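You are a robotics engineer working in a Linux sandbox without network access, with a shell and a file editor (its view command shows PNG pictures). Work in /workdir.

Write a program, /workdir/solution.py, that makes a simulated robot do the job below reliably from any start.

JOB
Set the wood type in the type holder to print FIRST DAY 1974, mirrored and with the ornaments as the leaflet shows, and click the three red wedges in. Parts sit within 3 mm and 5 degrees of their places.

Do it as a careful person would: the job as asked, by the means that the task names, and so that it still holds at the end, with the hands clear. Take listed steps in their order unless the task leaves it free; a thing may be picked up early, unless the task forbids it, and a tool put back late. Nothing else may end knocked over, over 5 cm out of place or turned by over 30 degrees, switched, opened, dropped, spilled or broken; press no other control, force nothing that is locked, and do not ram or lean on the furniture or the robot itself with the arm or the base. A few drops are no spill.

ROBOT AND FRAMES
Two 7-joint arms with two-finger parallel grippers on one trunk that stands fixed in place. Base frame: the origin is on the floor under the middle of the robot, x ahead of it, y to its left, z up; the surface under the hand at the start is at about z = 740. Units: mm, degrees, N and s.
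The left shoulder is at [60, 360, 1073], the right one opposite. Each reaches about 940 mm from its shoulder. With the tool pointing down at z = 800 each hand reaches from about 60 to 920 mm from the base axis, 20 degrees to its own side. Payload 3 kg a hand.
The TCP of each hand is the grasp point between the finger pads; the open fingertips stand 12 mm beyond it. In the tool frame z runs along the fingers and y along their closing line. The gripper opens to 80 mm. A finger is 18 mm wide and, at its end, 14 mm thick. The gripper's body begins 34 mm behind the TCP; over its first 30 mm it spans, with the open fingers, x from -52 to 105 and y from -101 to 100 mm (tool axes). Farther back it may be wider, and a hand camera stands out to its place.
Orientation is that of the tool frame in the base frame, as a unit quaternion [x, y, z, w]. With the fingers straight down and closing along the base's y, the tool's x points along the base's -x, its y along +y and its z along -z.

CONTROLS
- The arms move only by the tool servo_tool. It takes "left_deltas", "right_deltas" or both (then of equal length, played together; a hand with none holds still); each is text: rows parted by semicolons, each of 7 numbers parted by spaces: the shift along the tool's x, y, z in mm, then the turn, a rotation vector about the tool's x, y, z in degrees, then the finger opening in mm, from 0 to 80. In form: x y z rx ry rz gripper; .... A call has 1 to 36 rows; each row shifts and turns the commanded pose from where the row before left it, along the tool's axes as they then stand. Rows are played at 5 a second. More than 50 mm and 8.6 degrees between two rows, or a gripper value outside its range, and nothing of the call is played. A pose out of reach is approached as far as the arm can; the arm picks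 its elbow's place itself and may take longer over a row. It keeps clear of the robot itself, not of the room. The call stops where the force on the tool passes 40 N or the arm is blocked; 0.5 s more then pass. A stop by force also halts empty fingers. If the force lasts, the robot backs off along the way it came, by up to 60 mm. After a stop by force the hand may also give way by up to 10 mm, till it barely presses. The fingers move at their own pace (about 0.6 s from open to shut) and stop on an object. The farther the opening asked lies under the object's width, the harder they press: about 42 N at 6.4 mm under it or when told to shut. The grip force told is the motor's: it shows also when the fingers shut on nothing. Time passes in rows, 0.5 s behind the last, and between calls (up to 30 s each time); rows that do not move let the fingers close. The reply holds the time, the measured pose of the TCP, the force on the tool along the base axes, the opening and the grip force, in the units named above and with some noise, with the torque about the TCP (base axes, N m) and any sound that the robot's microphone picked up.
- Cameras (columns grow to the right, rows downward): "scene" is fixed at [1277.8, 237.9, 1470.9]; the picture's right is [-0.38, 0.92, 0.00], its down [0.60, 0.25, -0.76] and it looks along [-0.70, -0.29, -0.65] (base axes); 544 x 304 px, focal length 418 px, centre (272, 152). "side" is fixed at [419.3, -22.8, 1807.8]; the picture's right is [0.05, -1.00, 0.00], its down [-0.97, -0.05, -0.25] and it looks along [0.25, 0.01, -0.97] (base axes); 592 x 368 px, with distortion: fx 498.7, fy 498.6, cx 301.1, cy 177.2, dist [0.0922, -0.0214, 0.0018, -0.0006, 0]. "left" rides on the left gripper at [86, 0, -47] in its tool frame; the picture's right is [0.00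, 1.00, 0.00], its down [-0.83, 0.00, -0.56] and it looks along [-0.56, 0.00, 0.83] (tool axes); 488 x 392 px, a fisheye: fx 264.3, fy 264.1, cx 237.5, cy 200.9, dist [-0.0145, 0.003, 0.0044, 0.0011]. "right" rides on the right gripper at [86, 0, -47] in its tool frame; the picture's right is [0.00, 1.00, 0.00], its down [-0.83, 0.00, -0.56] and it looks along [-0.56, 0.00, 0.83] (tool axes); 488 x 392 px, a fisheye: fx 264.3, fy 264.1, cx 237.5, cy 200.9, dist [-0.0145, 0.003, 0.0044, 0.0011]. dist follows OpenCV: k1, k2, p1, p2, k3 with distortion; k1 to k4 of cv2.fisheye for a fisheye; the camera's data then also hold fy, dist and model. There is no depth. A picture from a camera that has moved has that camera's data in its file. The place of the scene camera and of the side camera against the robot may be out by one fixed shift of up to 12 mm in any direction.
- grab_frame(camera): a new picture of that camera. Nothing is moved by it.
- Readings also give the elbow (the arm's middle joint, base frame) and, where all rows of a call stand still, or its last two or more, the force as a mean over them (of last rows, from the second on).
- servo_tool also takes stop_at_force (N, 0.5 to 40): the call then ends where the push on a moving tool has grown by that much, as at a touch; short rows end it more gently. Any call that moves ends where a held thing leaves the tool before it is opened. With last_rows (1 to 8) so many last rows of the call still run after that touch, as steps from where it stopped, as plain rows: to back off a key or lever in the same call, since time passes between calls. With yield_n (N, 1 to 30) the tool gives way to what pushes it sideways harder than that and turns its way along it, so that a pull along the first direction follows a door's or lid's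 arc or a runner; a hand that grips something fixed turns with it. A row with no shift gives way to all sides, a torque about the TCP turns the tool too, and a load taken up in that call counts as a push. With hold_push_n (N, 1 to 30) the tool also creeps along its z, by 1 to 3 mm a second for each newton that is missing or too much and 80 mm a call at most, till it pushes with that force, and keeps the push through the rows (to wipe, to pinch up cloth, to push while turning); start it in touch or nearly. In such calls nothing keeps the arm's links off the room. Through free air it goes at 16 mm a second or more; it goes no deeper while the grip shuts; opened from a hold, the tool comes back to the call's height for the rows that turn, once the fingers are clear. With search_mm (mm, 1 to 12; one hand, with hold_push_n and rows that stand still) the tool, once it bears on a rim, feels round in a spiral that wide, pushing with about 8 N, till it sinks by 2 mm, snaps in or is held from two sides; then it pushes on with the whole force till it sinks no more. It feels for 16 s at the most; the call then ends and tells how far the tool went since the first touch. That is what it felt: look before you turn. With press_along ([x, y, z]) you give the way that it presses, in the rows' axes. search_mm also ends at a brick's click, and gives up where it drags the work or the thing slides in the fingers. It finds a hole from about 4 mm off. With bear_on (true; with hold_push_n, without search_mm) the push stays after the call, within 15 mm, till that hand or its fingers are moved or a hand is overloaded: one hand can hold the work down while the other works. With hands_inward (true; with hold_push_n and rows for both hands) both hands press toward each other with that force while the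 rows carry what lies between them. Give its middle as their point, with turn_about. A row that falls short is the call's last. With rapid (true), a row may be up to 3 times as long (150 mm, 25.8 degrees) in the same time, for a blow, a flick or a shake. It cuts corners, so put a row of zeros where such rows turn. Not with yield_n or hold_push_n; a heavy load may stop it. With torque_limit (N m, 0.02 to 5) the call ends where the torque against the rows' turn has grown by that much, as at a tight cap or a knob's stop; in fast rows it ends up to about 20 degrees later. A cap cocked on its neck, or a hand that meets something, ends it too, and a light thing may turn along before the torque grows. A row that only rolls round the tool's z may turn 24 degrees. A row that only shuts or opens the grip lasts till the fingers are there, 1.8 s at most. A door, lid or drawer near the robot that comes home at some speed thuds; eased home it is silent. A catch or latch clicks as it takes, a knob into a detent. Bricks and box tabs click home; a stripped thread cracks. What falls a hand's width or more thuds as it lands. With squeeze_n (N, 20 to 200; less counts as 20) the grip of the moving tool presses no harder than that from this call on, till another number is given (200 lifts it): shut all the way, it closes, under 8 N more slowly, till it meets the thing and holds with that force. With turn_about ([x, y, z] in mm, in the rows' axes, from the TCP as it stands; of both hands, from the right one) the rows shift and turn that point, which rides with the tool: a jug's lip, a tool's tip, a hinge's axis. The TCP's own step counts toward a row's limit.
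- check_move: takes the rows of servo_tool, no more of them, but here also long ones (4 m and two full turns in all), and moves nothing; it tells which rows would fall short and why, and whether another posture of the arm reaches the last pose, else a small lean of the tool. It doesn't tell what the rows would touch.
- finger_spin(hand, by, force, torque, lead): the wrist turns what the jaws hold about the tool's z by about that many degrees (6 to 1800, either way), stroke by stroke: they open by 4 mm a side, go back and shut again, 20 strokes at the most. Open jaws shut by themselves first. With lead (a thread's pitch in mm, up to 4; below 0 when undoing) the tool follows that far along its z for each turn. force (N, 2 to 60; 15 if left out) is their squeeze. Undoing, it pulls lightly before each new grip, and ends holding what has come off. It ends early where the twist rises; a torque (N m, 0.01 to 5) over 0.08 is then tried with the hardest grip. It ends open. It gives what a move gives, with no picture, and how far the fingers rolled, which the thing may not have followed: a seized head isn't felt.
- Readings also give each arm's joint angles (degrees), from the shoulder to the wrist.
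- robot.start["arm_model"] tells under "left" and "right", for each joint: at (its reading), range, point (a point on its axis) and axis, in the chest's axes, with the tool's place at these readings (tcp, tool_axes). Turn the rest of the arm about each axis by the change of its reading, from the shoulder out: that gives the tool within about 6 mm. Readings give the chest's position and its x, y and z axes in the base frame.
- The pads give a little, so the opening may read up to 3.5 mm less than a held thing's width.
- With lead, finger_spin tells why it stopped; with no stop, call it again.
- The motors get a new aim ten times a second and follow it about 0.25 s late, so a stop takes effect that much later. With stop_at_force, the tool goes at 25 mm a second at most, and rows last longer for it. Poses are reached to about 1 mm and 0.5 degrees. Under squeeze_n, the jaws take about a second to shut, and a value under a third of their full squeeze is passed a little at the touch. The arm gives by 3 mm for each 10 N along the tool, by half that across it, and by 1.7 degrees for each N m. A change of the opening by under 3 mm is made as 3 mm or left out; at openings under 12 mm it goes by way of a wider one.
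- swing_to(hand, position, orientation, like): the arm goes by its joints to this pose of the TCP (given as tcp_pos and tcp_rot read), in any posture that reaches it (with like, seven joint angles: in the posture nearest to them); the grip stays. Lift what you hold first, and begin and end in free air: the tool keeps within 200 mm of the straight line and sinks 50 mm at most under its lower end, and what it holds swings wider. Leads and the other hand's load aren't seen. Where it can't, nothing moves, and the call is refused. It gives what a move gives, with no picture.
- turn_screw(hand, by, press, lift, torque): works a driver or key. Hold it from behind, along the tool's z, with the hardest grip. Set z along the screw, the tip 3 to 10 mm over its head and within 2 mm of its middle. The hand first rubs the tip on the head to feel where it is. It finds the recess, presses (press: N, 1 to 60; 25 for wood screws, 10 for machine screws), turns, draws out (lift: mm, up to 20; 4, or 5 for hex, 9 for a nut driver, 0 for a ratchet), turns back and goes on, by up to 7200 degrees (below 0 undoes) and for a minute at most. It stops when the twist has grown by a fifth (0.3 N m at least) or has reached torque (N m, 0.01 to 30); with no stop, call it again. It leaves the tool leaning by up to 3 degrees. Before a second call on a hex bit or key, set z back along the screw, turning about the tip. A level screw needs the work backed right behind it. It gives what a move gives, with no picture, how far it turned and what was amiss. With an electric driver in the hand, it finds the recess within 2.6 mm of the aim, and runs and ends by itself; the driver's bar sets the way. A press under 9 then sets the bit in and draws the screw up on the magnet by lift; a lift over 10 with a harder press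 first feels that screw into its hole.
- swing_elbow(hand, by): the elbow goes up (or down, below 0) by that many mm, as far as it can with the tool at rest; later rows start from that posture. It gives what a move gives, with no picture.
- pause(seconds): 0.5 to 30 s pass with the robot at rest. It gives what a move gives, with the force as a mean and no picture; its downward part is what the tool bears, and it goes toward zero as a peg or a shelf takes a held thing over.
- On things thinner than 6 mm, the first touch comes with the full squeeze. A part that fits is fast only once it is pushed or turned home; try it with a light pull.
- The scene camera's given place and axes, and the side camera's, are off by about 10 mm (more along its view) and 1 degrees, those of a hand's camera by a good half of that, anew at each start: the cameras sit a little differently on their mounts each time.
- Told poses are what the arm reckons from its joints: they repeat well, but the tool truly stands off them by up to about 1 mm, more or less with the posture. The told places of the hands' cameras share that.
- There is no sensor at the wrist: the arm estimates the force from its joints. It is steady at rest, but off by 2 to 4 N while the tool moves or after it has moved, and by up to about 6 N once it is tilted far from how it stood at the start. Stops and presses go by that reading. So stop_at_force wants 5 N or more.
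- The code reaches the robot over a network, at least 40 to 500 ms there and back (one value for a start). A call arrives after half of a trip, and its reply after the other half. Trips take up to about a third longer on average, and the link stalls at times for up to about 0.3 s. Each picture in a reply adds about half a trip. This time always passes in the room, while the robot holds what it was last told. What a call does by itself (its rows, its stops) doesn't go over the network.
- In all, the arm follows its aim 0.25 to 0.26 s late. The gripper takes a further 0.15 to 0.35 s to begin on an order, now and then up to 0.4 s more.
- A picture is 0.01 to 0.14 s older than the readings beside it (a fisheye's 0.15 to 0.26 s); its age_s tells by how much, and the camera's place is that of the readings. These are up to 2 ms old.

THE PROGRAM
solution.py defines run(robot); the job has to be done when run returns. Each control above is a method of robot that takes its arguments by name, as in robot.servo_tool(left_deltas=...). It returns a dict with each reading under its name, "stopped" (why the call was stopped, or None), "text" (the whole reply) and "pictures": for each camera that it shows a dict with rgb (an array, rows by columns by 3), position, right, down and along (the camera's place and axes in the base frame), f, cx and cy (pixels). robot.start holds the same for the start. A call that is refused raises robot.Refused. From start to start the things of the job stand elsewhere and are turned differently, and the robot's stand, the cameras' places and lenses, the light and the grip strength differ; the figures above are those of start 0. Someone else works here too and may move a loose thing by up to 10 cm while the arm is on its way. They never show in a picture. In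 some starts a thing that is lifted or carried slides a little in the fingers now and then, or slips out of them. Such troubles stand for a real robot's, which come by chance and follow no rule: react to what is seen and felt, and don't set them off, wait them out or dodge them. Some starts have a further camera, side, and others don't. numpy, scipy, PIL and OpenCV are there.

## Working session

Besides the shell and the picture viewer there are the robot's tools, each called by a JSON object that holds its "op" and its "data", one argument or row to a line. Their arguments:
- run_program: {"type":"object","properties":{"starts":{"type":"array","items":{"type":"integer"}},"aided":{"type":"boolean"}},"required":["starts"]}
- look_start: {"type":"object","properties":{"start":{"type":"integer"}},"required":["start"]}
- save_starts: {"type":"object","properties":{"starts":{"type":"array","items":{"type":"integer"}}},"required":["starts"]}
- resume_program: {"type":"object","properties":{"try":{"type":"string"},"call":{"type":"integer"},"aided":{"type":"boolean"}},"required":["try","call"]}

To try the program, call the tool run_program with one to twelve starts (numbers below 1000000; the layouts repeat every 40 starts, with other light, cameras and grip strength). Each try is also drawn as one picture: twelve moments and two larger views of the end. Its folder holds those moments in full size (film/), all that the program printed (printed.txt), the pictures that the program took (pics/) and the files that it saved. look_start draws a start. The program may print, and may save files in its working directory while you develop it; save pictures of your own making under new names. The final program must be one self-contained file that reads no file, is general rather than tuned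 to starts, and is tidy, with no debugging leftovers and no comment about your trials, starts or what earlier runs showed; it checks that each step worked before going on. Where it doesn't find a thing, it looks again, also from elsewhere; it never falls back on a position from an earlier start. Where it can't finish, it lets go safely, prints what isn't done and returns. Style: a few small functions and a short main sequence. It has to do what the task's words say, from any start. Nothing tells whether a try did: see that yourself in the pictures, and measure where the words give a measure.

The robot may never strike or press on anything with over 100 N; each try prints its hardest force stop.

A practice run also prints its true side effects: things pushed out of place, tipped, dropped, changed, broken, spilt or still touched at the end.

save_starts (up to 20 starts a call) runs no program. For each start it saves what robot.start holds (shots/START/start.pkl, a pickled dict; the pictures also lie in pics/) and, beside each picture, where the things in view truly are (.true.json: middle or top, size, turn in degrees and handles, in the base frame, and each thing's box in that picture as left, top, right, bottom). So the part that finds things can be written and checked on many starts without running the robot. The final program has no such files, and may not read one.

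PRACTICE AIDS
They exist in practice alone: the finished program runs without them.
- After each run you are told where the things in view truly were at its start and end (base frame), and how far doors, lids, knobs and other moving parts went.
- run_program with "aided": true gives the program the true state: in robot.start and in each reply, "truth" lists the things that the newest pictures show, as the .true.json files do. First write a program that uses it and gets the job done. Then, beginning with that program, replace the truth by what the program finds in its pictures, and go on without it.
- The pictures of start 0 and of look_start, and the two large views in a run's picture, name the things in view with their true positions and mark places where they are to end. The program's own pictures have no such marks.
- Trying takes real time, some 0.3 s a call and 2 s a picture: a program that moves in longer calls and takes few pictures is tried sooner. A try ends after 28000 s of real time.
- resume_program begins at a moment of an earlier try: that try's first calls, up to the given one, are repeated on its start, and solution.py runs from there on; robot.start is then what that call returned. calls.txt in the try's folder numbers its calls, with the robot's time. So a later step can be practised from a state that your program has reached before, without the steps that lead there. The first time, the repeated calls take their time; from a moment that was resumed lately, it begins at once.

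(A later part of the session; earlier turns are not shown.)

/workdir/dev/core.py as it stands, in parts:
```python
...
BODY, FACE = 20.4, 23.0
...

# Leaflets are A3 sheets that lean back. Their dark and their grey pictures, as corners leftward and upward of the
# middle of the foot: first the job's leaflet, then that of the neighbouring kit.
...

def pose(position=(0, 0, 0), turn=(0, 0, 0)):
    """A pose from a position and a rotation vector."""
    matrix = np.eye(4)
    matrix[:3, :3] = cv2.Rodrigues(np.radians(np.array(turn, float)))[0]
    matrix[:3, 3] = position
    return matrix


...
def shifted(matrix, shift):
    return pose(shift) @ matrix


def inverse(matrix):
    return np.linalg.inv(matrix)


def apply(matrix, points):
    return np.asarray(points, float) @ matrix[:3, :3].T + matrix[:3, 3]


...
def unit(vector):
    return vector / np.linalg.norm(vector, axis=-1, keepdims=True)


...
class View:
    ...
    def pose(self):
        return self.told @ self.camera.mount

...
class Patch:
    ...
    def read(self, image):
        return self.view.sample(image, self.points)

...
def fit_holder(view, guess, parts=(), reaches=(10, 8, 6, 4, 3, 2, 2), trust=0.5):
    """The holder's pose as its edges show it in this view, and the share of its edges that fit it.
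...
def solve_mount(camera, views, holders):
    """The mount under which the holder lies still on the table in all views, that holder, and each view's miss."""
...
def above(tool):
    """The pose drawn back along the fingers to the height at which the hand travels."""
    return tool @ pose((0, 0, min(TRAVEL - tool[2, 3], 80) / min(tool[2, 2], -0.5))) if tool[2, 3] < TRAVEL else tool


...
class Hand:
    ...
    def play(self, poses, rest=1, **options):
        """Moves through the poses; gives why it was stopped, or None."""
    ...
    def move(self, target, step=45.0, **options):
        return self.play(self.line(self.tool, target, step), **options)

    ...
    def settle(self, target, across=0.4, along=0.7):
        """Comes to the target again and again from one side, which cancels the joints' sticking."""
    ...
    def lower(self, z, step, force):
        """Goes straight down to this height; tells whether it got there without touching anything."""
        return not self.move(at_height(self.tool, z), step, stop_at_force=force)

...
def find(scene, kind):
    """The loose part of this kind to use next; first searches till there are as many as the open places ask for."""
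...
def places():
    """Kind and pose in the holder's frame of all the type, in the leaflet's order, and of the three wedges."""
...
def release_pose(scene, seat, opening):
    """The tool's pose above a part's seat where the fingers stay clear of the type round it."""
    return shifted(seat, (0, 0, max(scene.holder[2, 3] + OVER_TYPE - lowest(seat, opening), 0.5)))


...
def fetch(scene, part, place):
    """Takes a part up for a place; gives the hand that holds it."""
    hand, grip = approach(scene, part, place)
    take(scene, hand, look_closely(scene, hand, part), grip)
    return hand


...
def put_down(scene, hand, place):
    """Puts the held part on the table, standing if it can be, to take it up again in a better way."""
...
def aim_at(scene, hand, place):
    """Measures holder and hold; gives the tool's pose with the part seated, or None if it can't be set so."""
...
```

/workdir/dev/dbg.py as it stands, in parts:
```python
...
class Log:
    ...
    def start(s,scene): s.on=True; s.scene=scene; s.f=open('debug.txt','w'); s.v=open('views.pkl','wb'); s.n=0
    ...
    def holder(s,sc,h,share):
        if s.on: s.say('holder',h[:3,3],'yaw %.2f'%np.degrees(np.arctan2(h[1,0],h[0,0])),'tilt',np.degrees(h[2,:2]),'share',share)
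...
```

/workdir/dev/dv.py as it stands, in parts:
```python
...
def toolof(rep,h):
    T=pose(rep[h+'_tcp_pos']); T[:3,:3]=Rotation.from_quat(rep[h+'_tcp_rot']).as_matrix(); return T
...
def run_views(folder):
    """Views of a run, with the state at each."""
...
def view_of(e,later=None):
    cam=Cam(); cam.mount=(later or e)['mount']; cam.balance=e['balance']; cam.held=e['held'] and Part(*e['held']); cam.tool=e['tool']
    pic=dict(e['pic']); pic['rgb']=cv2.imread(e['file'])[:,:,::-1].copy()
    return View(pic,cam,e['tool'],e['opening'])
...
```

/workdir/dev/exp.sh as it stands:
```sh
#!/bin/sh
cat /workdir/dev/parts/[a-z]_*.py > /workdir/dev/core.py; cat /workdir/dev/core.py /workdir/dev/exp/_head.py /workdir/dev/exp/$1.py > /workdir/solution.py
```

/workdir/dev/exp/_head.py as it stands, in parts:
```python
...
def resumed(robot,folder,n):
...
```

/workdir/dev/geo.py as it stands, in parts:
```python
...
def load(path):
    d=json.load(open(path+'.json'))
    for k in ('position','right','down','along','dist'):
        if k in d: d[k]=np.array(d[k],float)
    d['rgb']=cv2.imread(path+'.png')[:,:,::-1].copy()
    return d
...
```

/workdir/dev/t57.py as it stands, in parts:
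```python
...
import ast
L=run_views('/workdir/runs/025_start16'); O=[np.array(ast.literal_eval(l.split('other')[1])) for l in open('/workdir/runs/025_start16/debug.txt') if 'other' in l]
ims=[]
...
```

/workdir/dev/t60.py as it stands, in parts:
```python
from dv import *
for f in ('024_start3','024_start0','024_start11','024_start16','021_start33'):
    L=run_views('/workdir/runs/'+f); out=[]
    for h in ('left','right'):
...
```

```bash
cd /workdir/dev; cat > t61.py <<'E'
from dv import *
import re
f='024_start3'
L=run_views('/workdir/runs/'+f)
lines=open('/workdir/runs/'+f+'/debug.txt').read().split('\n')
st=pickle.load(open('/workdir/shots/3/start.pkl','rb'))
b={h:apply(inverse(toolof(st,h)),st['pictures'][h]['position']) for h in ('left','right')}; print(b)
print({k:v for k,v in st['pictures']['left'].items() if k!='rgb'}, repr(st['pictures']['left']['down'].tolist()))
for i,l in enumerate(lines):
    m=re.search(r'view (\d+) (\w+)',l)
    if m and m.group(2)=='left':
        e=L[int(m.group(1))]; d=e['pic']['position']-apply(e['tool'],b['left'])
        R=np.array([e['pic'][a] for a in ('right','down','along')]).T
        if int(m.group(1))<75: print(m.group(1),'dev',d,'age',e['pic']['age_s'],'|',re.search(r'\[.*?\] hd \S+ err \[.*?\]',lines[i-1]).group(0), l[l.index('elbow'):])
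E
python3 t61.py
```

```text
{'left': array([ 87. ,   0.7, -47.7]), 'right': array([ 85.9,   0.3, -47.5])}
{'position': array([ 429.3,  312.6, 1090.3]), 'right': array([0., 1., 0.]), 'down': array([ 0.83, -0.  ,  0.56]), 'along': array([ 0.56, -0.  , -0.83]), 'f': 264.3, 'cx': 237.5, 'cy': 200.9, 'fy': 264.1, 'dist': array([-0.01,  0.  ,  0.  ,  0.  ]), 'model': 'fisheye', 'age_s': 0.253} [0.8265, -0.0015, 0.5629]
0 dev [ 0.2  -0.08  0.36] age 0.249 | [ 450.  380. 1000.] hd 0 err [-0.5 -0.1  0.3] elbow [-31.1, 363.2, 1386.9]
2 dev [-0.1  -0.23 -0.1 ] age 0.259 | [470. 450. 910.] hd 0 err [ 0.1 -0.4 -1.1] elbow [113.1, 376.0, 1395.1]
3 dev [ 0.   -0.13 -0.1 ] age 0.239 | [615. 450. 910.] hd -0 err [0.1 0.4 0.6] elbow [221.9, 377.9, 1355.8]
4 dev [ 0.11 -0.53  0.03] age 0.246 | [760. 450. 910.] hd 0 err [-0.7 -0.4 -0.4] elbow [317.0, 383.1, 1273.9]
5 dev [ 0.2  -0.25  0.32] age 0.246 | [760. 290. 910.] hd 0 err [ 0.1  0.2 -0.4] elbow [315.0, 330.0, 1274.9]
6 dev [ 0.19  0.05 -0.23] age 0.236 | [615. 290. 910.] hd 0 err [-0.5  0.6 -0.1] elbow [218.9, 336.9, 1358.1]
7 dev [-0.11 -0.45 -0.13] age 0.236 | [470. 290. 910.] hd -0 err [ 0.2  0.  -0.1] elbow [110.0, 352.2, 1396.1]
8 dev [-0.1   0.02 -0.03] age 0.237 | [470. 130. 910.] hd 0 err [ 0.8 -0.8 -0.7] elbow [145.3, 315.0, 1385.1]
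9 dev [ 0.21 -0.16 -0.07] age 0.25 | [615. 130. 910.] hd -0 err [ 0.4  0.4 -0.7] elbow [240.0, 297.9, 1338.9]
10 dev [ 0.01 -0.06 -0.35] age 0.26 | [760. 130. 910.] hd -0 err [-0.7 -0.7  0.3] elbow [327.2, 283.2, 1244.9]
25 dev [-2.16 -0.22 -0.01] age 0.244 | [731.27 164.03 887.  ] hd -103 err [-0.17 -0.73 -1.2 ] elbow [313.2, 293.0, 1269.2]
26 dev [-0.82 -0.87 -0.3 ] age 0.253 | [762.12 189.91 887.  ] hd -58 err [-0.12  0.29  0.4 ] elbow [323.9, 285.1, 1250.9]
27 dev [ 0.13 -0.73 -0.09] age 0.236 | [687.74  98.13 887.  ] hd -18 err [0.06 0.37 0.1 ] elbow [279.0, 237.8, 1281.9]
28 dev [ 0.39  0.02 -0.1 ] age 0.242 | [684.74 184.34 887.  ] hd 22 err [-0.14  0.16  0.2 ] elbow [267.9, 252.9, 1299.9]
29 dev [-0.08  1.61  0.1 ] age 0.238 | [715.71 119.71 887.  ] hd 67 err [ 0.19 -0.61 -0.3 ] elbow [283.1, 213.1, 1261.0]
30 dev [-1.5  -0.52  0.03] age 0.236 | [641.53  34.89 810.  ] hd -77 err [-0.13  0.11 -0.2 ] elbow [297.0, 233.2, 1259.0]
31 dev [-1.55 -0.87 -0.21] age 0.239 | [758.37  36.64 810.  ] hd -90 err [-0.17  0.06 -0.2 ] elbow [350.1, 236.2, 1159.1]
32 dev [-1.92 -0.63 -0.15] age 0.235 | [758.51  36.18 810.  ] hd -90 err [-0.11  0.22  0.5 ] elbow [350.1, 236.9, 1158.1]
33 dev [-1.75  1.8  -0.44] age 0.23 | [835.44  70.19 810.  ] hd -211 err [-0.14  0.71  0.  ] elbow [377.0, 309.0, 1132.0]
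34 dev [-0.66 -0.74 -0.55] age 0.255 | [539.45 108.76 810.  ] hd -30 err [-0.35 -0.06  0.  ] elbow [256.9, 214.1, 1288.9]
35 dev [-2.34 -0.23  0.17] age 0.259 | [523.01 119.04 810.  ] hd -120 err [0.39 0.26 0.5 ] elbow [242.1, 279.1, 1332.0]
36 dev [-1.55 -0.83  0.39] age 0.237 | [758.78  48.13 810.  ] hd -90 err [ 0.12 -0.23  0.  ] elbow [345.1, 231.0, 1165.9]
37 dev [-1.63 -0.83  0.05] age 0.25 | [758.4   48.41 810.  ] hd -90 err [-0.1   0.39 -0.1 ] elbow [345.1, 228.9, 1165.0]
38 dev [-0.34 -0.84  0.66] age 0.234 | [841.37 348.79 810.  ] hd -26 err [ 1.53 -0.39  1.8 ] elbow [369.9, 331.3, 1171.0]
39 dev [-2.16 -0.59  0.47] age 0.258 | [523.44 129.46 810.  ] hd -110 err [ 1.06 -1.36  1.3 ] elbow [251.1, 305.0, 1332.1]
40 dev [ 0.05 -0.4   0.1 ] age 0.241 | [520.66 119.36 810.  ] hd -20 err [-0.46  0.04 -0.1 ] elbow [219.1, 238.9, 1331.0]
41 dev [-1.57 -0.8  -0.  ] age 0.233 | [758.68  61.1  810.  ] hd -90 err [0.12 1.8  0.7 ] elbow [345.0, 236.1, 1174.1]
42 dev [-1.77 -0.8  -0.2 ] age 0.251 | [758.3   61.85 810.  ] hd -90 err [0.7  0.85 0.4 ] elbow [347.0, 238.2, 1172.2]
43 dev [-0.49 -0.99 -0.13] age 0.23 | [624.59 -54.59 810.  ] hd -42 err [ 0.31 -0.61 -0.5 ] elbow [278.0, 175.1, 1230.9]
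44 dev [-1.24 -0.72  0.01] age 0.249 | [758.55  75.82 810.  ] hd -90 err [ 0.75 -0.42  0.2 ] elbow [347.1, 244.0, 1178.0]
45 dev [-1.98 -0.57  0.21] age 0.236 | [758.08  75.8  810.  ] hd -91 err [-0.38  0.2   0.6 ] elbow [347.0, 247.0, 1178.9]
46 dev [-2.36  0.1  -0.03] age 0.231 | [614.64 150.6  810.  ] hd -142 err [-0.14 -1.1  -0.6 ] elbow [290.1, 309.0, 1299.0]
47 dev [-1.77 -1.07 -0.08] age 0.25 | [758.5   90.99 810.  ] hd -90 err [ 0.5  -0.19  0.7 ] elbow [348.0, 254.1, 1186.1]
48 dev [-1.78 -0.9   0.  ] age 0.259 | [758.89  91.83 810.  ] hd -90 err [-0.19  0.57 -0.2 ] elbow [347.9, 256.0, 1186.3]
51 dev [-0.5  -0.73  0.14] age 0.247 | [519.29 119.9  810.  ] hd -40 err [ 0.31 -0.4  -0.2 ] elbow [237.9, 272.9, 1332.9]
52 dev [-2.01 -0.76 -0.08] age 0.248 | [725.2   30.87 810.  ] hd -90 err [0.3  0.53 0.3 ] elbow [343.1, 249.0, 1191.8]
53 dev [-1.91 -0.56  0.02] age 0.26 | [724.98  30.14 810.  ] hd -90 err [0.02 0.36 0.1 ] elbow [343.2, 249.0, 1192.1]
54 dev [-2.04  1.53 -0.19] age 0.259 | [789.91  22.88 810.  ] hd -194 err [0.19 0.52 0.2 ] elbow [367.2, 269.0, 1136.2]
55 dev [-1.95 -0.5   0.13] age 0.249 | [516.56 110.54 810.  ] hd -110 err [-0.06 -0.34 -0.7 ] elbow [243.9, 276.0, 1329.9]
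56 dev [-0.2  -0.42  0.16] age 0.253 | [519.91 118.84 810.  ] hd -20 err [-0.51 -0.54  0.  ] elbow [236.0, 269.2, 1333.0]
57 dev [-1.9  -0.77 -0.01] age 0.255 | [725.53  47.03 810.  ] hd -90 err [0.57 0.57 0.1 ] elbow [346.0, 262.9, 1198.1]
58 dev [-1.75 -0.5  -0.2 ] age 0.261 | [725.    47.62 810.  ] hd -90 err [ 0.1  -0.42  0.5 ] elbow [344.9, 263.0, 1199.1]
59 dev [-0.48 -1.08  0.31] age 0.243 | [565.27 185.87 810.  ] hd -40 err [ 0.63  1.23 -0.4 ] elbow [258.0, 306.0, 1327.0]
60 dev [-1.82 -0.87 -0.05] age 0.256 | [725.56  64.94 810.  ] hd -90 err [-0.56  0.36 -0.1 ] elbow [345.1, 272.1, 1206.1]
61 dev [-1.95 -0.6  -0.17] age 0.245 | [725.23  64.63 810.  ] hd -90 err [-0.53 -0.33  0.3 ] elbow [345.1, 272.0, 1205.9]
62 dev [-1.47 -0.8   0.17] age 0.247 | [725.2  64.3 810. ] hd -90 err [0.6 0.9 0. ] elbow [346.0, 274.0, 1203.9]
63 dev [-1.31 -0.88  0.15] age 0.229 | [785.7  299.24 810.  ] hd -62 err [ 1.1  -0.44  1.1 ] elbow [357.9, 355.0, 1206.9]
64 dev [-2.01 -0.56  0.15] age 0.261 | [725.39  89.43 810.  ] hd -90 err [-0.79 -0.83 -0.8 ] elbow [345.0, 284.9, 1213.9]
65 dev [-2.1  -0.46 -0.25] age 0.241 | [725.26  89.82 810.  ] hd -90 err [ 0.54 -0.02  0.8 ] elbow [345.1, 285.9, 1214.2]
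66 dev [-1.86 -0.6   0.22] age 0.25 | [627.54 396.19 810.  ] hd -100 err [-1.44 -0.39 -1.2 ] elbow [277.9, 417.0, 1309.9]
67 dev [-2.24 -1.03  0.27] age 0.261 | [692.28  27.48 810.  ] hd -90 err [ 0.42 -0.08 -1.8 ] elbow [337.1, 262.0, 1216.0]
68 dev [-1.73 -0.6  -0.06] age 0.246 | [691.95  27.65 810.  ] hd -90 err [-0.45  0.25  0.1 ] elbow [337.0, 263.0, 1215.8]
71 dev [-0.68 -1.06  0.18] age 0.239 | [539.88 120.97 810.  ] hd -40 err [-0.68 -0.47 -1.4 ] elbow [260.9, 299.9, 1323.9]
72 dev [-1.93 -0.46 -0.22] age 0.261 | [691.94  42.11 810.  ] hd -90 err [ 0.56 -1.01  0.9 ] elbow [341.9, 283.0, 1218.1]
73 dev [-2.24 -0.57 -0.18] age 0.257 | [691.46  42.24 810.  ] hd -90 err [ 0.14 -0.04  0.2 ] elbow [342.0, 284.1, 1219.1]
74 dev [-2.41 -0.42  0.05] age 0.259 | [521.27 241.95 810.  ] hd -123 err [-0.57 -0.15 -0.1 ] elbow [246.1, 382.1, 1340.9]
```

```bash
cd /workdir/dev; cat > t62.py <<'E'
from dv import *
import re
for f,ns in (('024_start3',range(25,30)),('024_start3',range(20,25)),('024_start0',range(25,30)),('024_start11',range(25,30)),('021_start33',range(25,30))):
    L=run_views('/workdir/runs/'+f)
    last=[e for e in L if e['hand']==L[ns[0]]['hand']][-1]
    H=L[ns[-1]+1]['holder']
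    vs=[view_of(L[n],last) for n in ns]; cam=vs[0].camera
    for v in vs: v.camera=cam
    hs=[fit_holder(v,H,trust=0.01) for v in vs]
    if min(s for _,s in hs)<.7: print(f,'skip',[s for _,s in hs]); continue
    hs=[h for h,_ in hs]
    m,h,miss=solve_mount(cam,vs,hs); print(f,L[ns[0]]['hand'],'tool   ',miss,h[:2,3],m[:3,3])
    m0=cam.mount.copy()
    off=np.mean([apply(inverse(v.told),v.picture['position']) for v in vs],0)
    rel=[inverse(v.pose)@x for v,x in zip(vs,hs)]
    for v in vs: v.told=v.told.copy(); v.told[:3,3]=v.picture['position']-v.told[:3,:3]@off
    hs=[v.pose@r for v,r in zip(vs,rel)]
    m,h,miss=solve_mount(cam,vs,hs); print(f,L[ns[0]]['hand'],'picture',miss,h[:2,3],m[:3,3])
E
python3 t62.py
```

```text
024_start3 left tool    [0.98 0.44 0.51 0.79 0.41] [725.18 140.63] [ -1.35 -46.24 -87.8 ]
024_start3 left picture [1.14 0.5  0.56 0.81 0.47] [724.16 141.17] [ -1.37 -46.74 -88.16]
024_start3 right tool    [0.25 0.28 0.78 0.39 0.51] [725.52 139.7 ] [  7.53 -50.34 -85.91]
024_start3 right picture [0.34 0.3  0.72 0.22 0.66] [725.23 139.79] [  7.52 -50.49 -85.96]
024_start0 left tool    [0.25 0.17 0.36 0.23 0.75] [708.78   2.25] [  1.36 -50.52 -94.82]
024_start0 left picture [0.12 0.23 0.47 0.24 0.93] [708.07   1.06] [  0.59 -50.53 -94.82]
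024_start11 left tool    [0.51 0.25 0.56 0.64 0.13] [663.45  23.56] [ -3.11 -42.17 -77.77]
024_start11 left picture [0.55 0.32 0.56 0.77 0.25] [662.89  22.54] [ -3.77 -42.19 -77.77]
021_start33 left tool    [0.66 0.26 0.49 0.48 0.21] [549.62 123.59] [  6.46 -48.76 -86.09]
021_start33 left picture [0.6  0.21 0.49 0.43 0.26] [550.63 123.51] [  6.66 -48.34 -85.8 ]
```

```bash
cd /workdir/dev; cat > exp/e10.py <<'E'

def run(robot):
    scene=resumed(robot,'021_start3',56)
    scene.set.append(places()[5])
    place=places()[6]
    hand=fetch(scene,find(scene,'A'),place)
    put_down(scene,hand,place)
    hand=fetch(scene,find(scene,'A'),place)
    tool=aim_at(scene,hand,place)
    for off in (1.8,-2.2,2.8):
        t=shifted(tool,-4.5*scene.holder[:3,0]+off*scene.holder[:3,1])
        depth = release_pose(scene, t, hand.width)[2, 3]
        hand.settle(shifted(t, (0, 0, FACE + 4)), 0.25)
        hand.lower(depth, 2, 5)
        LOG.say('height',hand.tool[2,3]-t[2,3])
        hand.play([hand.tool],rest=1,hold_push_n=6,search_mm=3)
        LOG.say(hand.reading['text'])
        LOG.say('height',hand.tool[2,3]-t[2,3],'across',(hand.tool-tool)[:3,3]@scene.holder[:3,:2])
        hand.move(above(hand.tool),step=15)
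        tool=aim_at(scene,hand,place)
    for by in (100,-200,300):
        r=robot.swing_elbow(hand=hand.name,by=by); LOG.say(r['text'])
E
sh exp.sh e10
```

```text
(no output)
```

{"op": "resume_program", "data": {
  "try": "021_start3",
  "call": 243
}}

```text
start 3: the program ran to its end; ended at 502 s after 50 calls; force stops 0; side effects: tf a is still touched; picture: runs/027_start3/film.png
truly, at the start (base frame, mm): type holder middle [725.0, 140.0, 751.0], turned -90.0 degrees; letter f type middle [641.0, 35.0, 752.0], turned -77.0 degrees; letter i type middle [854.0, 59.0, 752.0], turned -138.0 degrees; letter r type middle [851.0, 344.0, 752.0], turned 64.0 degrees; letter s type middle [624.0, -54.0, 752.0], turned 138.0 degrees; letter t type middle [614.0, 151.0, 752.0], turned -142.0 degrees; letter d type middle [669.0, -66.0, 752.0], turned -75.0 degrees; letter a type middle [799.0, 21.0, 752.0], turned -104.0 degrees; letter y type middle [565.0, 186.0, 752.0], turned -40.0 degrees; post horn type middle [786.0, 299.0, 752.0], turned -62.0 degrees; star type middle [628.0, 396.0, 752.0], turned -101.0 degrees; figure one type middle [803.0, -39.0, 752.0], turned -47.0 degrees; figure nine type middle [521.0, 242.0, 752.0], turned -122.0 degrees; figure seven type middle [621.0, 355.0, 752.0], turned 11.0 degrees; figure four type middle [838.0, 223.0, 752.0], turned 67.0 degrees; star type middle [649.0, 285.0, 752.0], turned -70.0 degrees
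truly, at the end (base frame, mm): type holder middle [725.0, 140.0, 751.0], turned -90.0 degrees; letter f type middle [759.0, 82.0, 762.0], turned -90.0 degrees; letter i type middle [759.0, 94.0, 762.0], turned -90.0 degrees; letter r type middle [759.0, 107.0, 762.0], turned -90.0 degrees; letter s type middle [758.0, 122.0, 762.0], turned 90.0 degrees; letter t type middle [759.0, 137.0, 762.0], turned -90.0 degrees; letter d type middle [725.0, 77.0, 762.0], turned -90.0 degrees; letter a type middle [725.0, 48.0, 795.0], turned -90.0 degrees; letter y type middle [565.0, 186.0, 752.0], turned -40.0 degrees; post horn type middle [786.0, 299.0, 752.0], turned -62.0 degrees; star type middle [628.0, 396.0, 752.0], turned -101.0 degrees; figure one type middle [803.0, -39.0, 752.0], turned -47.0 degrees; figure nine type middle [521.0, 242.0, 752.0], turned -122.0 degrees; figure seven type middle [621.0, 355.0, 752.0], turned 11.0 degrees; figure four type middle [838.0, 223.0, 752.0], turned 67.0 degrees; star type middle [649.0, 285.0, 752.0], turned -70.0 degrees
```

```bash
cd /workdir; sed -n '22,$p' runs/027_start3/debug.txt | cut -c1-420 | grep -v -E "^(right|chest|left_joint|left_wrist|left_tcp_rot|left_grip)"
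```

```text
  37 note A [520.1  119.98 750.2 ] yaw -19.4 up 1.00 misfit 0.09
  40   move l [520.1  119.98 781.4 ] hd -19 err [ 0.3   0.22 -0.2 ] w 29.4 F [3.4 2.  0.6] t 441.90  
  41   move l [520.4 120.2 767.5] hd -20 err [-0.5 -0.4 -0.3] w 29.4 F [ 1.8  1.9 -0.2] t 443.20 {'stop_at_force': 8} 
  42   move l [519.9 119.8 767.2] hd -20 err [0. 0. 0.] w 19.5 F [ 1.7  2.  -0.2] t 445.00  
  44   move l [519.94 120.05 810.  ] hd -20 err [ 0.26  0.75 -0.2 ] w 19.5 F [ 2.5  0.9 -0.4] t 446.30  
  44 aim 0.55 drop 6.19
  47   move l [725.1   47.38 810.  ] hd -90 err [ 0.8  -0.28 -0.5 ] w 19.5 F [1.8 2.  0.9] t 449.30  
  48 view 3 left elbow [322.9, 214.1, 1199.1]
  48 holder [725.52 140.96 761.67] yaw -89.90 tilt [-0.01  0.  ] share 0.99
  48 hold A change [-0.02  0.25  0.  ] [-0.  0.  0.] misfit 0.05
  48 hold A change [-0.59  0.29  0.44] [-0.   -0.95 -0.  ] misfit 0.04
  48 aim 0.56 drop 6.21
  50   move l [727.15  98.82 803.87] hd -90 err [-0.05  0.58  0.63] w 19.5 F [ 2.9  2.  -0.2] t 451.60  
  53   move l [727.1   99.4  783.08] hd -90 err [-0.2  -0.5   6.02] w 19.5 F [1.3 1.7 0.3] t 454.40 {'stop_at_force': 5} ["stopped in row 11 (left hand): the force on the tool changed by as much as was asked; the commanded pose now lies on the row's line, as far along as the tool got"]
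  53 height 12.23
  58   move l [726.9  98.9 789.1] hd -90 err [-2.4 -1.3 -6.6] w 19.5 F [1.1 0.2 1. ] t 458.60 {'hold_push_n': 6, 'search_mm': 3} ['the left tool went since the first touch: [-3.1, -1.2, -6.5]', 'stopped in row 2 (left hand): it sank and bears again, or is held from two sides; the commanded pose is now the measured one']
  58 t: 458.6
left_tcp_pos: [724.5, 97.6, 782.5]
left_force: [1.1, 0.2, 1.0]
left_mean force: [1.92, 1.52, 5.08]
left_elbow: [329.0, 231.0, 1206.1]
left joints allow a turn about the tool's z of: [160.0, -210.0]
the left tool went since the first touch: [-3.1, -1.2, -6.5]
stopped in row 2 (left hand): it sank and bears again, or is held from two sides; the commanded pose is now the measured one
  58 height 5.63 across [-3.29 -0.85]
  59   move l [724.07  97.64 810.  ] hd -90 err [-0.37  0.36 -0.1 ] w 19.5 F [ 2.6  3.2 -0.4] t 459.70  
  59 aim 0.56 drop 6.21
  61   move l [725.44  48.31 810.  ] hd -90 err [ 0.16  0.59 -0.4 ] w 19.5 F [2.  1.9 1.7] t 461.30  
  62 view 4 left elbow [324.1, 217.9, 1202.2]
  62 holder [725.31 140.77 761.82] yaw -89.99 tilt [-0.02  0.  ] share 0.99
  63 hold A change [-0.05 -0.03  0.  ] [-0. -0.  0.] misfit 0.05
  63 hold A change [-0.74  0.02  0.56] [-0.   -0.64  0.  ] misfit 0.04
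  63 aim 0.55 drop 6.22
  65   move l [722.9   98.68 804.  ] hd -90 err [0.5  0.02 1.2 ] w 19.5 F [2.4 1.5 1.1] t 463.90  
  67   move l [722.9   98.68 804.  ] hd -90 err [-0.5  -0.38 -0.1 ] w 19.5 F [ 1.9  1.7 -0.4] t 465.50  
  68   move l [722.9   98.68 804.  ] hd -90 err [ 0.3   0.02 -0.9 ] w 19.5 F [1.7 2.8 1.3] t 467.00  
  70   move l [722.9   98.68 804.  ] hd -90 err [-0.3  -0.38 -0.1 ] w 19.5 F [1.9 0.8 1.9] t 468.60  
  72   move l [722.9   98.68 804.  ] hd -90 err [ 0.   -0.08  0.3 ] w 19.5 F [1.5 1.3 0.5] t 470.10  
  74   move l [722.9   98.6  783.23] hd -90 err [0.1  0.   5.87] w 19.5 F [2.  0.2 0.8] t 472.80 {'stop_at_force': 5} ["stopped in row 10 (left hand): the force on the tool changed by as much as was asked; the commanded pose now lies on the row's line, as far along as the tool got"]
  74 height 12.10
  80   move l [723.   98.6 789.1] hd -90 err [ 1.6  0.  -6.7] w 19.5 F [1.1 3.2 1.6] t 476.50 {'hold_push_n': 6, 'search_mm': 3} ['the left tool went since the first touch: [1.3, 0.4, -6.6]', 'stopped in row 2 (left hand): it sank and bears again, or is held from two sides; the commanded pose is now the measured one']
  80 t: 476.5
left_tcp_pos: [724.6, 98.6, 782.4]
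left_force: [1.1, 3.2, 1.6]
left_mean force: [1.15, 1.18, 5.0]
left_elbow: [331.1, 236.1, 1207.1]
left joints allow a turn about the tool's z of: [160.0, -210.0]
the left tool went since the first touch: [1.3, 0.4, -6.6]
stopped in row 2 (left hand): it sank and bears again, or is held from two sides; the commanded pose is now the measured one
  80 height 5.40 across [-4.42 -0.5 ]
  82   move l [724.17  98.72 810.  ] hd -90 err [-0.27  0.38 -0.2 ] w 19.5 F [1.5 2.  1.8] t 477.70  
  82 aim 0.55 drop 6.22
  84   move l [725.11  48.18 810.  ] hd -90 err [-0.01  0.02 -0.2 ] w 19.5 F [ 2.6  2.3 -0.3] t 479.20  
  86 view 5 left elbow [325.8, 221.1, 1201.0]
  86 holder [725.47 140.94 762.15] yaw -89.95 tilt [-0.02 -0.02] share 1.00
  86 hold A change [ 0.02 -0.04 -0.  ] [ 0. -0.  0.] misfit 0.05
  86 hold A change [-0.65 -0.01  0.53] [ 0.   -0.63  0.  ] misfit 0.04
  86 aim 0.55 drop 6.23
  88   move l [728.13  98.83 804.33] hd -90 err [ 0.47 -0.13  0.17] w 19.5 F [ 1.3  1.3 -0.2] t 481.70  
  90   move l [728.13  98.83 804.33] hd -90 err [-0.03  0.17 -0.33] w 19.5 F [2.1 0.  1.6] t 483.20  
  94   move l [728.1   99.   783.56] hd -90 err [ 0.6  -0.3   5.24] w 19.5 F [2.6 0.2 0.4] t 485.80 {'stop_at_force': 5} ["stopped in row 10 (left hand): the force on the tool changed by as much as was asked; the commanded pose now lies on the row's line, as far along as the tool got"]
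  94 height 11.47
 104   move l [728.7  98.7 788.8] hd -90 err [-4.4 -0.9 -6.4] w 19.5 F [1.7 1.4 1.3] t 492.60 {'hold_push_n': 6, 'search_mm': 3} ['the left tool went since the first touch: [-4.6, -0.7, -6.7]', 'stopped in row 2 (left hand): it sank and bears again, or is held from two sides; the commanded pose is now the measured one']
 104 t: 492.6
left_tcp_pos: [724.3, 97.8, 782.4]
left_force: [1.7, 1.4, 1.3]
left_mean force: [1.7, 1.44, 5.48]
left_elbow: [331.9, 239.0, 1206.9]
left joints allow a turn about the tool's z of: [160.0, -210.0]
the left tool went since the first touch: [-4.6, -0.7, -6.7]
stopped in row 2 (left hand): it sank and bears again, or is held from two sides; the commanded pose is now the measured one
 104 height 5.07 across [-3.47 -1.03]
 106   move l [723.83  97.96 810.  ] hd -90 err [ 0.17  0.14 -0.4 ] w 19.5 F [ 1.9  2.1 -1. ] t 493.70  
 106 aim 0.55 drop 6.23
 108   move l [725.37  48.33 810.  ] hd -90 err [-0.37  0.27 -0.1 ] w 19.5 F [3.  0.5 2. ] t 495.30  
 109 view 6 left elbow [326.9, 225.1, 1203.2]
 109 holder [725.52 140.91 761.88] yaw -89.91 tilt [-0.04 -0.01] share 1.00
 109 hold A change [-0.01  0.03 -0.  ] [-0. -0. -0.] misfit 0.05
 109 hold A change [-0.72  0.07  0.56] [-0.   -0.67 -0.  ] misfit 0.04
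 109 aim 0.55 drop 6.24
 111 t: 496.8
left_tcp_pos: [725.1, 48.6, 810.0]
left_force: [2.2, 1.4, 0.3]
left_elbow: [328.0, 224.9, 1201.2]
left hand out of reach, approached as far as the arm can: row 1
 114 t: 499.4
left_tcp_pos: [724.9, 47.5, 809.8]
left_force: [1.2, 1.8, 1.8]
left_elbow: [249.0, 96.9, 1035.1]
left hand out of reach, approached as far as the arm can: row 1
 117 t: 501.8
left_tcp_pos: [725.6, 48.6, 810.5]
left_force: [0.1, 1.1, 0.3]
left_elbow: [317.0, 202.0, 1198.0]
left hand out of reach, approached as far as the arm can: row 1
```

```bash
cd /workdir/dev; cat > t63.py <<'E'
from dv import *
import re
for f in ('024_start3','024_start16','024_start0','024_start11'):
    L=run_views('/workdir/runs/'+f); out=[]
    for l in open('/workdir/runs/'+f+'/debug.txt'):
        m=re.search(r'view (\d+) (\w+) elbow (\[.*\])',l)
        if m:
            e=L[int(m.group(1))]; sh=np.array([60,360 if m.group(2)=='left' else -360,1073])
            axis=unit(apply(e['tool'],(0,0,-207))-sh); o=np.cross(axis,np.array(eval(m.group(3)))-sh)
            out.append('%s%d'%(m.group(2)[0],np.degrees(np.arcsin(o[2]/np.linalg.norm(o)))))
    print(f,' '.join(out))
E
python3 t63.py; sed -n '405,428p' /workdir/runs/024_start16/debug.txt | cut -c1-250
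```

```text
024_start3 l1 r8 l0 l-1 l-3 l-1 l0 l0 l0 l2 l4 r0 r1 r4 r2 r1 r0 r-1 r-1 r-1 r4 r-2 r-7 r-13 r-20 l2 l-3 l-8 l-11 l-18 l1 l4 l5 l32 l-8 l2 l-1 l-1 l-13 l4 l-6 l-1 l0 l-6 l0 l1 l7 l1 l2 r-11 r-18 l1 l10 l10 l29 l5 l0 l12 l12 l2 l12 l13 l13 l7 l13 l13 l9 l14 l14 r-17 r-13 l7 l19 l19 l13 l18 l18 l0 l17 l17 l17 l8 l19 l4 l17 l16 l10 l16 l16 l12 l16 l16 r-8 r-18 l12 l18 l18 r-10 r-23 l12 l17 l17 l17 l15 l15 l5 l18
024_start16 l1 r10 l0 l-1 l-3 l-1 l0 l0 l0 l2 l3 r0 r0 r0 r-1 r-1 r0 r-3 r-5 r-6 r0 r-7 r-11 r-15 r-24 l2 l-2 l-5 l-10 l-16 r-18 r-43 r-66 r-11 r7 r-7 r6 r9 r9 r9 r10 r4 r-10 r15 l-18 l-7 l-27 l0 l-24 l-34 l-33 l-24 l-3 l-14 l-26 l-34 r0 r15 r23 r23 r15 r3 r9 r17 r22 r24 r24 r24 r20 r8 r30 r16 r6 r25 l47 r35 r28 r12 r39 l37 l49 l24 l47 l58 l38 l51 l60 l38 l43 l44 l50 l50 l43 l41 l33 l38 l46 r29 r27 r38 r40 r31 r20 r30 r38 r43 r43 r47 r47 r46 r16 r40 r24 r50 l47 l57 l36 l42 l47 l54 l55 l48 l42 l41 l48 l76 l77 l78 l78 l77 l75 l74 l76 l78 l79 l80 l79 l79 l78 l76 l78 l80 l81 l81 l81 l81 l79 l79 l80 l80 l81 l81 l81 l80 l79 l78 l80 l80 l81 l81 l81 l81 l79 l79 l80 l78 l79 l80 l80 l79 l77 l77 l78 l79 l80 l81 l81 l80 l79 l78 l79 l80 l80 l81 l81 l80 l79 l78 l79 l78 l79 l79 l80 l78 l77 l76 l78 l79 l80 l80 l81 l80 l79 l78 l79 l80 l80 l81 l81 l80 l79 l78 l79 l79 l80 l80 l81 l80 l78 l77 l79 l81 l82 l82 l81 l81 l80 l79 l80 l78 l79 l80 l80 l79 l78 l77 l78 l79 l79 l80 l80 l79 l78 l77 l78 l79 l80 l81 l81 l80 l78 l77 l79
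024_start0 l3 r9 l1 l-3 l-6 l-4 l-1 l0 l0 l0 l0 r0 r0 r1 r0 r0 r0 r-3 r-4 r-5 r2 r-3 r-7 r-13 r-20 l1 l-4 l-9 l-14 l-21 r-19 r-7 r-8 r-3 r-9 r-9 l-30 l-18 l-16 r-1 r-21 r-21 l-22 l-11 r-13 r-28 r-27 r-18 r-18 r-27 r-26 r-16 r-16 r-25 r-25 r-15 r-15 r-23 r-23 r-14 r-14 r-22 r-21 r-13 r-13 r-21 r-20 r-12 r-12 r-20
024_start11 l4 r9 l1 l-4 l-9 l-7 l-3 l1 l0 l-1 l-3 r0 r1 r2 r1 r0 r0 r-2 r-1 r-2 r4 r-1 r-6 r-10 r-17 l-2 l-8 l-11 l-15 l-23 l-11 l-2 l-1 r-16 r-19 r-21 l-7 l-15 l-13 r-6 r-2 r-2 l-10 l-16 l-15 l-13 l-12 l-14 l-13 l-12 l-11 l-13 l-12 l-10 l-10 l-11 l-10 l-9 l-8 l-7 l-8 l-8 l-7 l-7 l-6 l-5 l-5 l-4 l-4
 710 examined R [593.92 421.34 750.2 ] yaw -140.4 up 1.00 misfit 0.12
 710 leaning R [594.13 421.52 749.33] yaw -140.5 up 1.00 misfit 0.10
 710 note R [593.92 421.34 750.2 ] yaw -140.4 up 1.00 misfit 0.12
 715   move l [510. 410. 910.] hd -0 err [-0.6 -0.2 -0.3] w 79.9 F [0.  0.4 0. ] t 591.20  
 716 view 117 left elbow [115.1, 579.9, 1309.0]
 717   move l [655. 410. 910.] hd 0 err [-0.1 -0.7 -0.4] w 79.9 F [-0.8 -0.1 -0.1] t 593.10  
 718 view 118 left elbow [230.9, 566.0, 1260.0]
 719   move l [800. 410. 910.] hd -0 err [0.3 0.4 0. ] w 79.9 F [-0.6 -0.9 -0.4] t 595.00  
 720 view 119 left elbow [334.0, 501.9, 1178.0]
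 720   move l [800. 250. 910.] hd -0 err [-0.5 -0.3 -1.1] w 79.9 F [-0.2 -0.3  0.7] t 597.00  
 721 view 120 left elbow [363.0, 433.9, 1171.0]
 723   move l [655. 250. 910.] hd -0 err [-0.3  0.  -0.2] w 79.9 F [0.2 0.2 0.2] t 599.10  
 723 view 121 left elbow [284.1, 513.0, 1254.8]
 724   move l [510. 250. 910.] hd -0 err [ 0.   0.2 -0.6] w 79.9 F [ 0.3 -0.3  0.6] t 601.00  
 725 view 122 left elbow [193.9, 540.9, 1309.1]
 726   move l [510.  90. 910.] hd 0 err [-0.1 -0.3  0. ] w 79.9 F [0.1 1.2 0.1] t 603.00  
 727 view 123 left elbow [276.0, 455.8, 1299.2]
 728   move l [655.  90. 910.] hd 0 err [-0.6  1.2 -0.5] w 79.9 F [-0.9  0.7 -0.6] t 604.90  
 729 view 124 left elbow [335.0, 419.9, 1239.1]
 730   move l [790.61  93.43 910.  ] hd -0 err [-15.01  -0.13  -0.3 ] w 79.9 F [-1.1 -0.3  0.4] t 606.70  
 730 SETBACK the arm falls short
 732   move l [510. 410. 910.] hd -0 err [ 1.4  1.1 -0.2] w 79.9 F [ 1.2 -0.2  0.4] t 609.70  
 733 view 125 left elbow [112.1, 672.9, 1149.0]
 734   move l [655. 410. 910.] hd 0 err [ 0.2 -0.5  0.3] w 79.9 F [-1.1  0.6 -0.7] t 611.60  
```

```bash
cd /workdir/dev; cat t20.py; ls /workdir/shots | wc -l; sed -n '120,140p' /workdir/runs/024_start16/debug.txt | cut -c1-250
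```

```text
from dv import *
Ls=pickle.load(open('layouts.pkl','rb'))
class Rb:
    start=pickle.load(open('/workdir/shots/0/start.pkl','rb'))
def scene_of(s):
    H,parts,B=Ls[s]; sc=Scene(Rb); b=B[0] if B[0] is not None else sheet_pose(830,0,0)
    b=sheet_pose(b[0,3]-3,b[1,3],0); o=B[1] if B[1] is not None and B[1][1,3]>b[1,3]+550 else shifted(b,(5,630,0))
    sc.leaflets=[b,o]; sc.fixtures=np.vstack([leaflet_points(b,0),leaflet_points(o,1)]); sc.holder=H; sc.loose=[Part(p.kind,p.pose) for p in parts]
    sc.area=cv2.convexHull(np.float32([p.middle[:2] for p in parts]+[H[:2,3]])); return sc
def fmt(g): return 'h%.0f p%.0f r%.0f d%.0f a%.0f s%.0f'%(wrapped(g.heading,90),g.pitch,g.roll,g.depth,g.ahead,g.aside)
if __name__=='__main__':
  for s in map(int,sys.argv[1:]) if sys.argv[1:] else range(40):
    sc=scene_of(s); t=time.time(); out=[]; nd=0;nf=0
    for pl in places():
        if not settings(sc,pl): out.append('NOSET:'+pl.kind); continue
        c=[p for p in sc.loose if p.kind==pl.kind]
        if not c: continue
        p=c[0]; plan=None
        for c_,h,g in ways_to_take(sc,p,pl):
            h.opening=g.opening(p)
            if route(sc,h,h.park,above(g.tool(p))): plan=g; break
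        if plan is None: out.append('NOPICK:%s%s yaw %d dleaf %s'%(p.kind,p.middle[:2],yaw_of(p.pose),p.middle[:2]-sc.leaflets[0][:2,3]))
        elif g in SETTING_GRIPS: nd+=1
        else:
            nf+=1; T=g.tool(p); mg=margins(h,T,h.opening,round_about(sc.obstacles(without=p),p.middle))
            sc.loose.remove(p); h.held=Part(p.kind,inverse(g.hold(p)))
            if next(stopovers(sc,h,pl),None) is None: out.append('NOSTOP')
            h.held=None; sc.loose.append(p)
            if g not in SQUARE_GRIPS: out.append('%s(%s l%.0f c%.0f)'%(p.kind,fmt(g),*mg))
        sc.loose.remove(p); sc.set.append(pl)
    print(s,nd,nf,'%.0fs'%(time.time()-t),*out,flush=True)
43
 204 view 30 right elbow [375.0, -320.2, 1149.0]
 208   move r [ 792.89 -196.85  830.  ] hd 193 err [ 0.21 -0.35  0.  ] w 79.9 F [-1.8  0.7 -0.4] t 125.90  
 209 view 31 right elbow [374.0, -388.2, 1158.9]
 211 examined F [ 918.35 -168.24  750.2 ] yaw 40.0 up 1.00 misfit 0.06
 211 leaning F [ 920.81 -167.85  748.39] yaw 39.7 up 1.00 misfit 0.06
 211 note F [ 918.35 -168.24  750.2 ] yaw 40.0 up 1.00 misfit 0.06
 221 approach F right Grip(heading=170.31408809910394, pitch=-49.74439349575863, roll=-10.148722705592384, depth=4.522148408828614, ahead=6.986512122927586, aside=0.8136204083790876)
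 227   move r [ 861.53 -213.58  810.  ] hd 210 err [ 0.17 -0.32 -0.7 ] w 36.2 F [ 0.5 -0.5 -1.8] t 140.60  
 228 view 32 right elbow [367.0, -470.1, 1067.0]
 230 note F [ 919.66 -168.45  750.2 ] yaw 39.5 up 1.00 misfit 0.08
 232   move r [ 898.53 -184.82  772.11] hd 210 err [-0.23  0.42  0.19] w 36.2 F [ 0.3  0.3 -1. ] t 144.40  
 233   move r [ 906.53 -177.91  763.66] hd 210 err [-0.03 -0.59 -0.06] w 36.2 F [ 0.2 -0.6 -1.3] t 145.80 {'stop_at_force': 8} 
 234   move r [ 906.5 -178.5  763.6] hd 210 err [ 0.  -0.1  0.1] w 0.0 F [ 0.  -0.5 -1.4] t 147.90  
 234 SETBACK the fingers haven't got the part
 235   move r [ 862.78 -213.2   810.  ] hd 210 err [-0.38  0.    0.5 ] w 0.0 F [ 1.1 -0.4 -1.4] t 149.80  
 251 approach F right Grip(heading=21.833287053323787, pitch=27.59513628825234, roll=-11.004258754935115, depth=4.51754493283473, ahead=-6.931209422022582, aside=14.288508230087293)
 259   move r [ 880.73 -187.88  810.  ] hd 61 err [0.37 0.28 0.1 ] w 65.3 F [-1.2 -1.3  0.1] t 168.20  
 260 view 33 right elbow [381.0, -333.9, 1130.1]
 260 note F [ 919.66 -168.45  750.2 ] yaw 39.5 up 1.00 misfit 0.60
 260 SETBACK the F isn't as it was seen before
 261   move r [ 821.81 -190.25  910.  ] hd 13 err [-0.11  0.55 -0.2 ] w 79.9 F [-1.1  0.4  0.3] t 171.10  
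```

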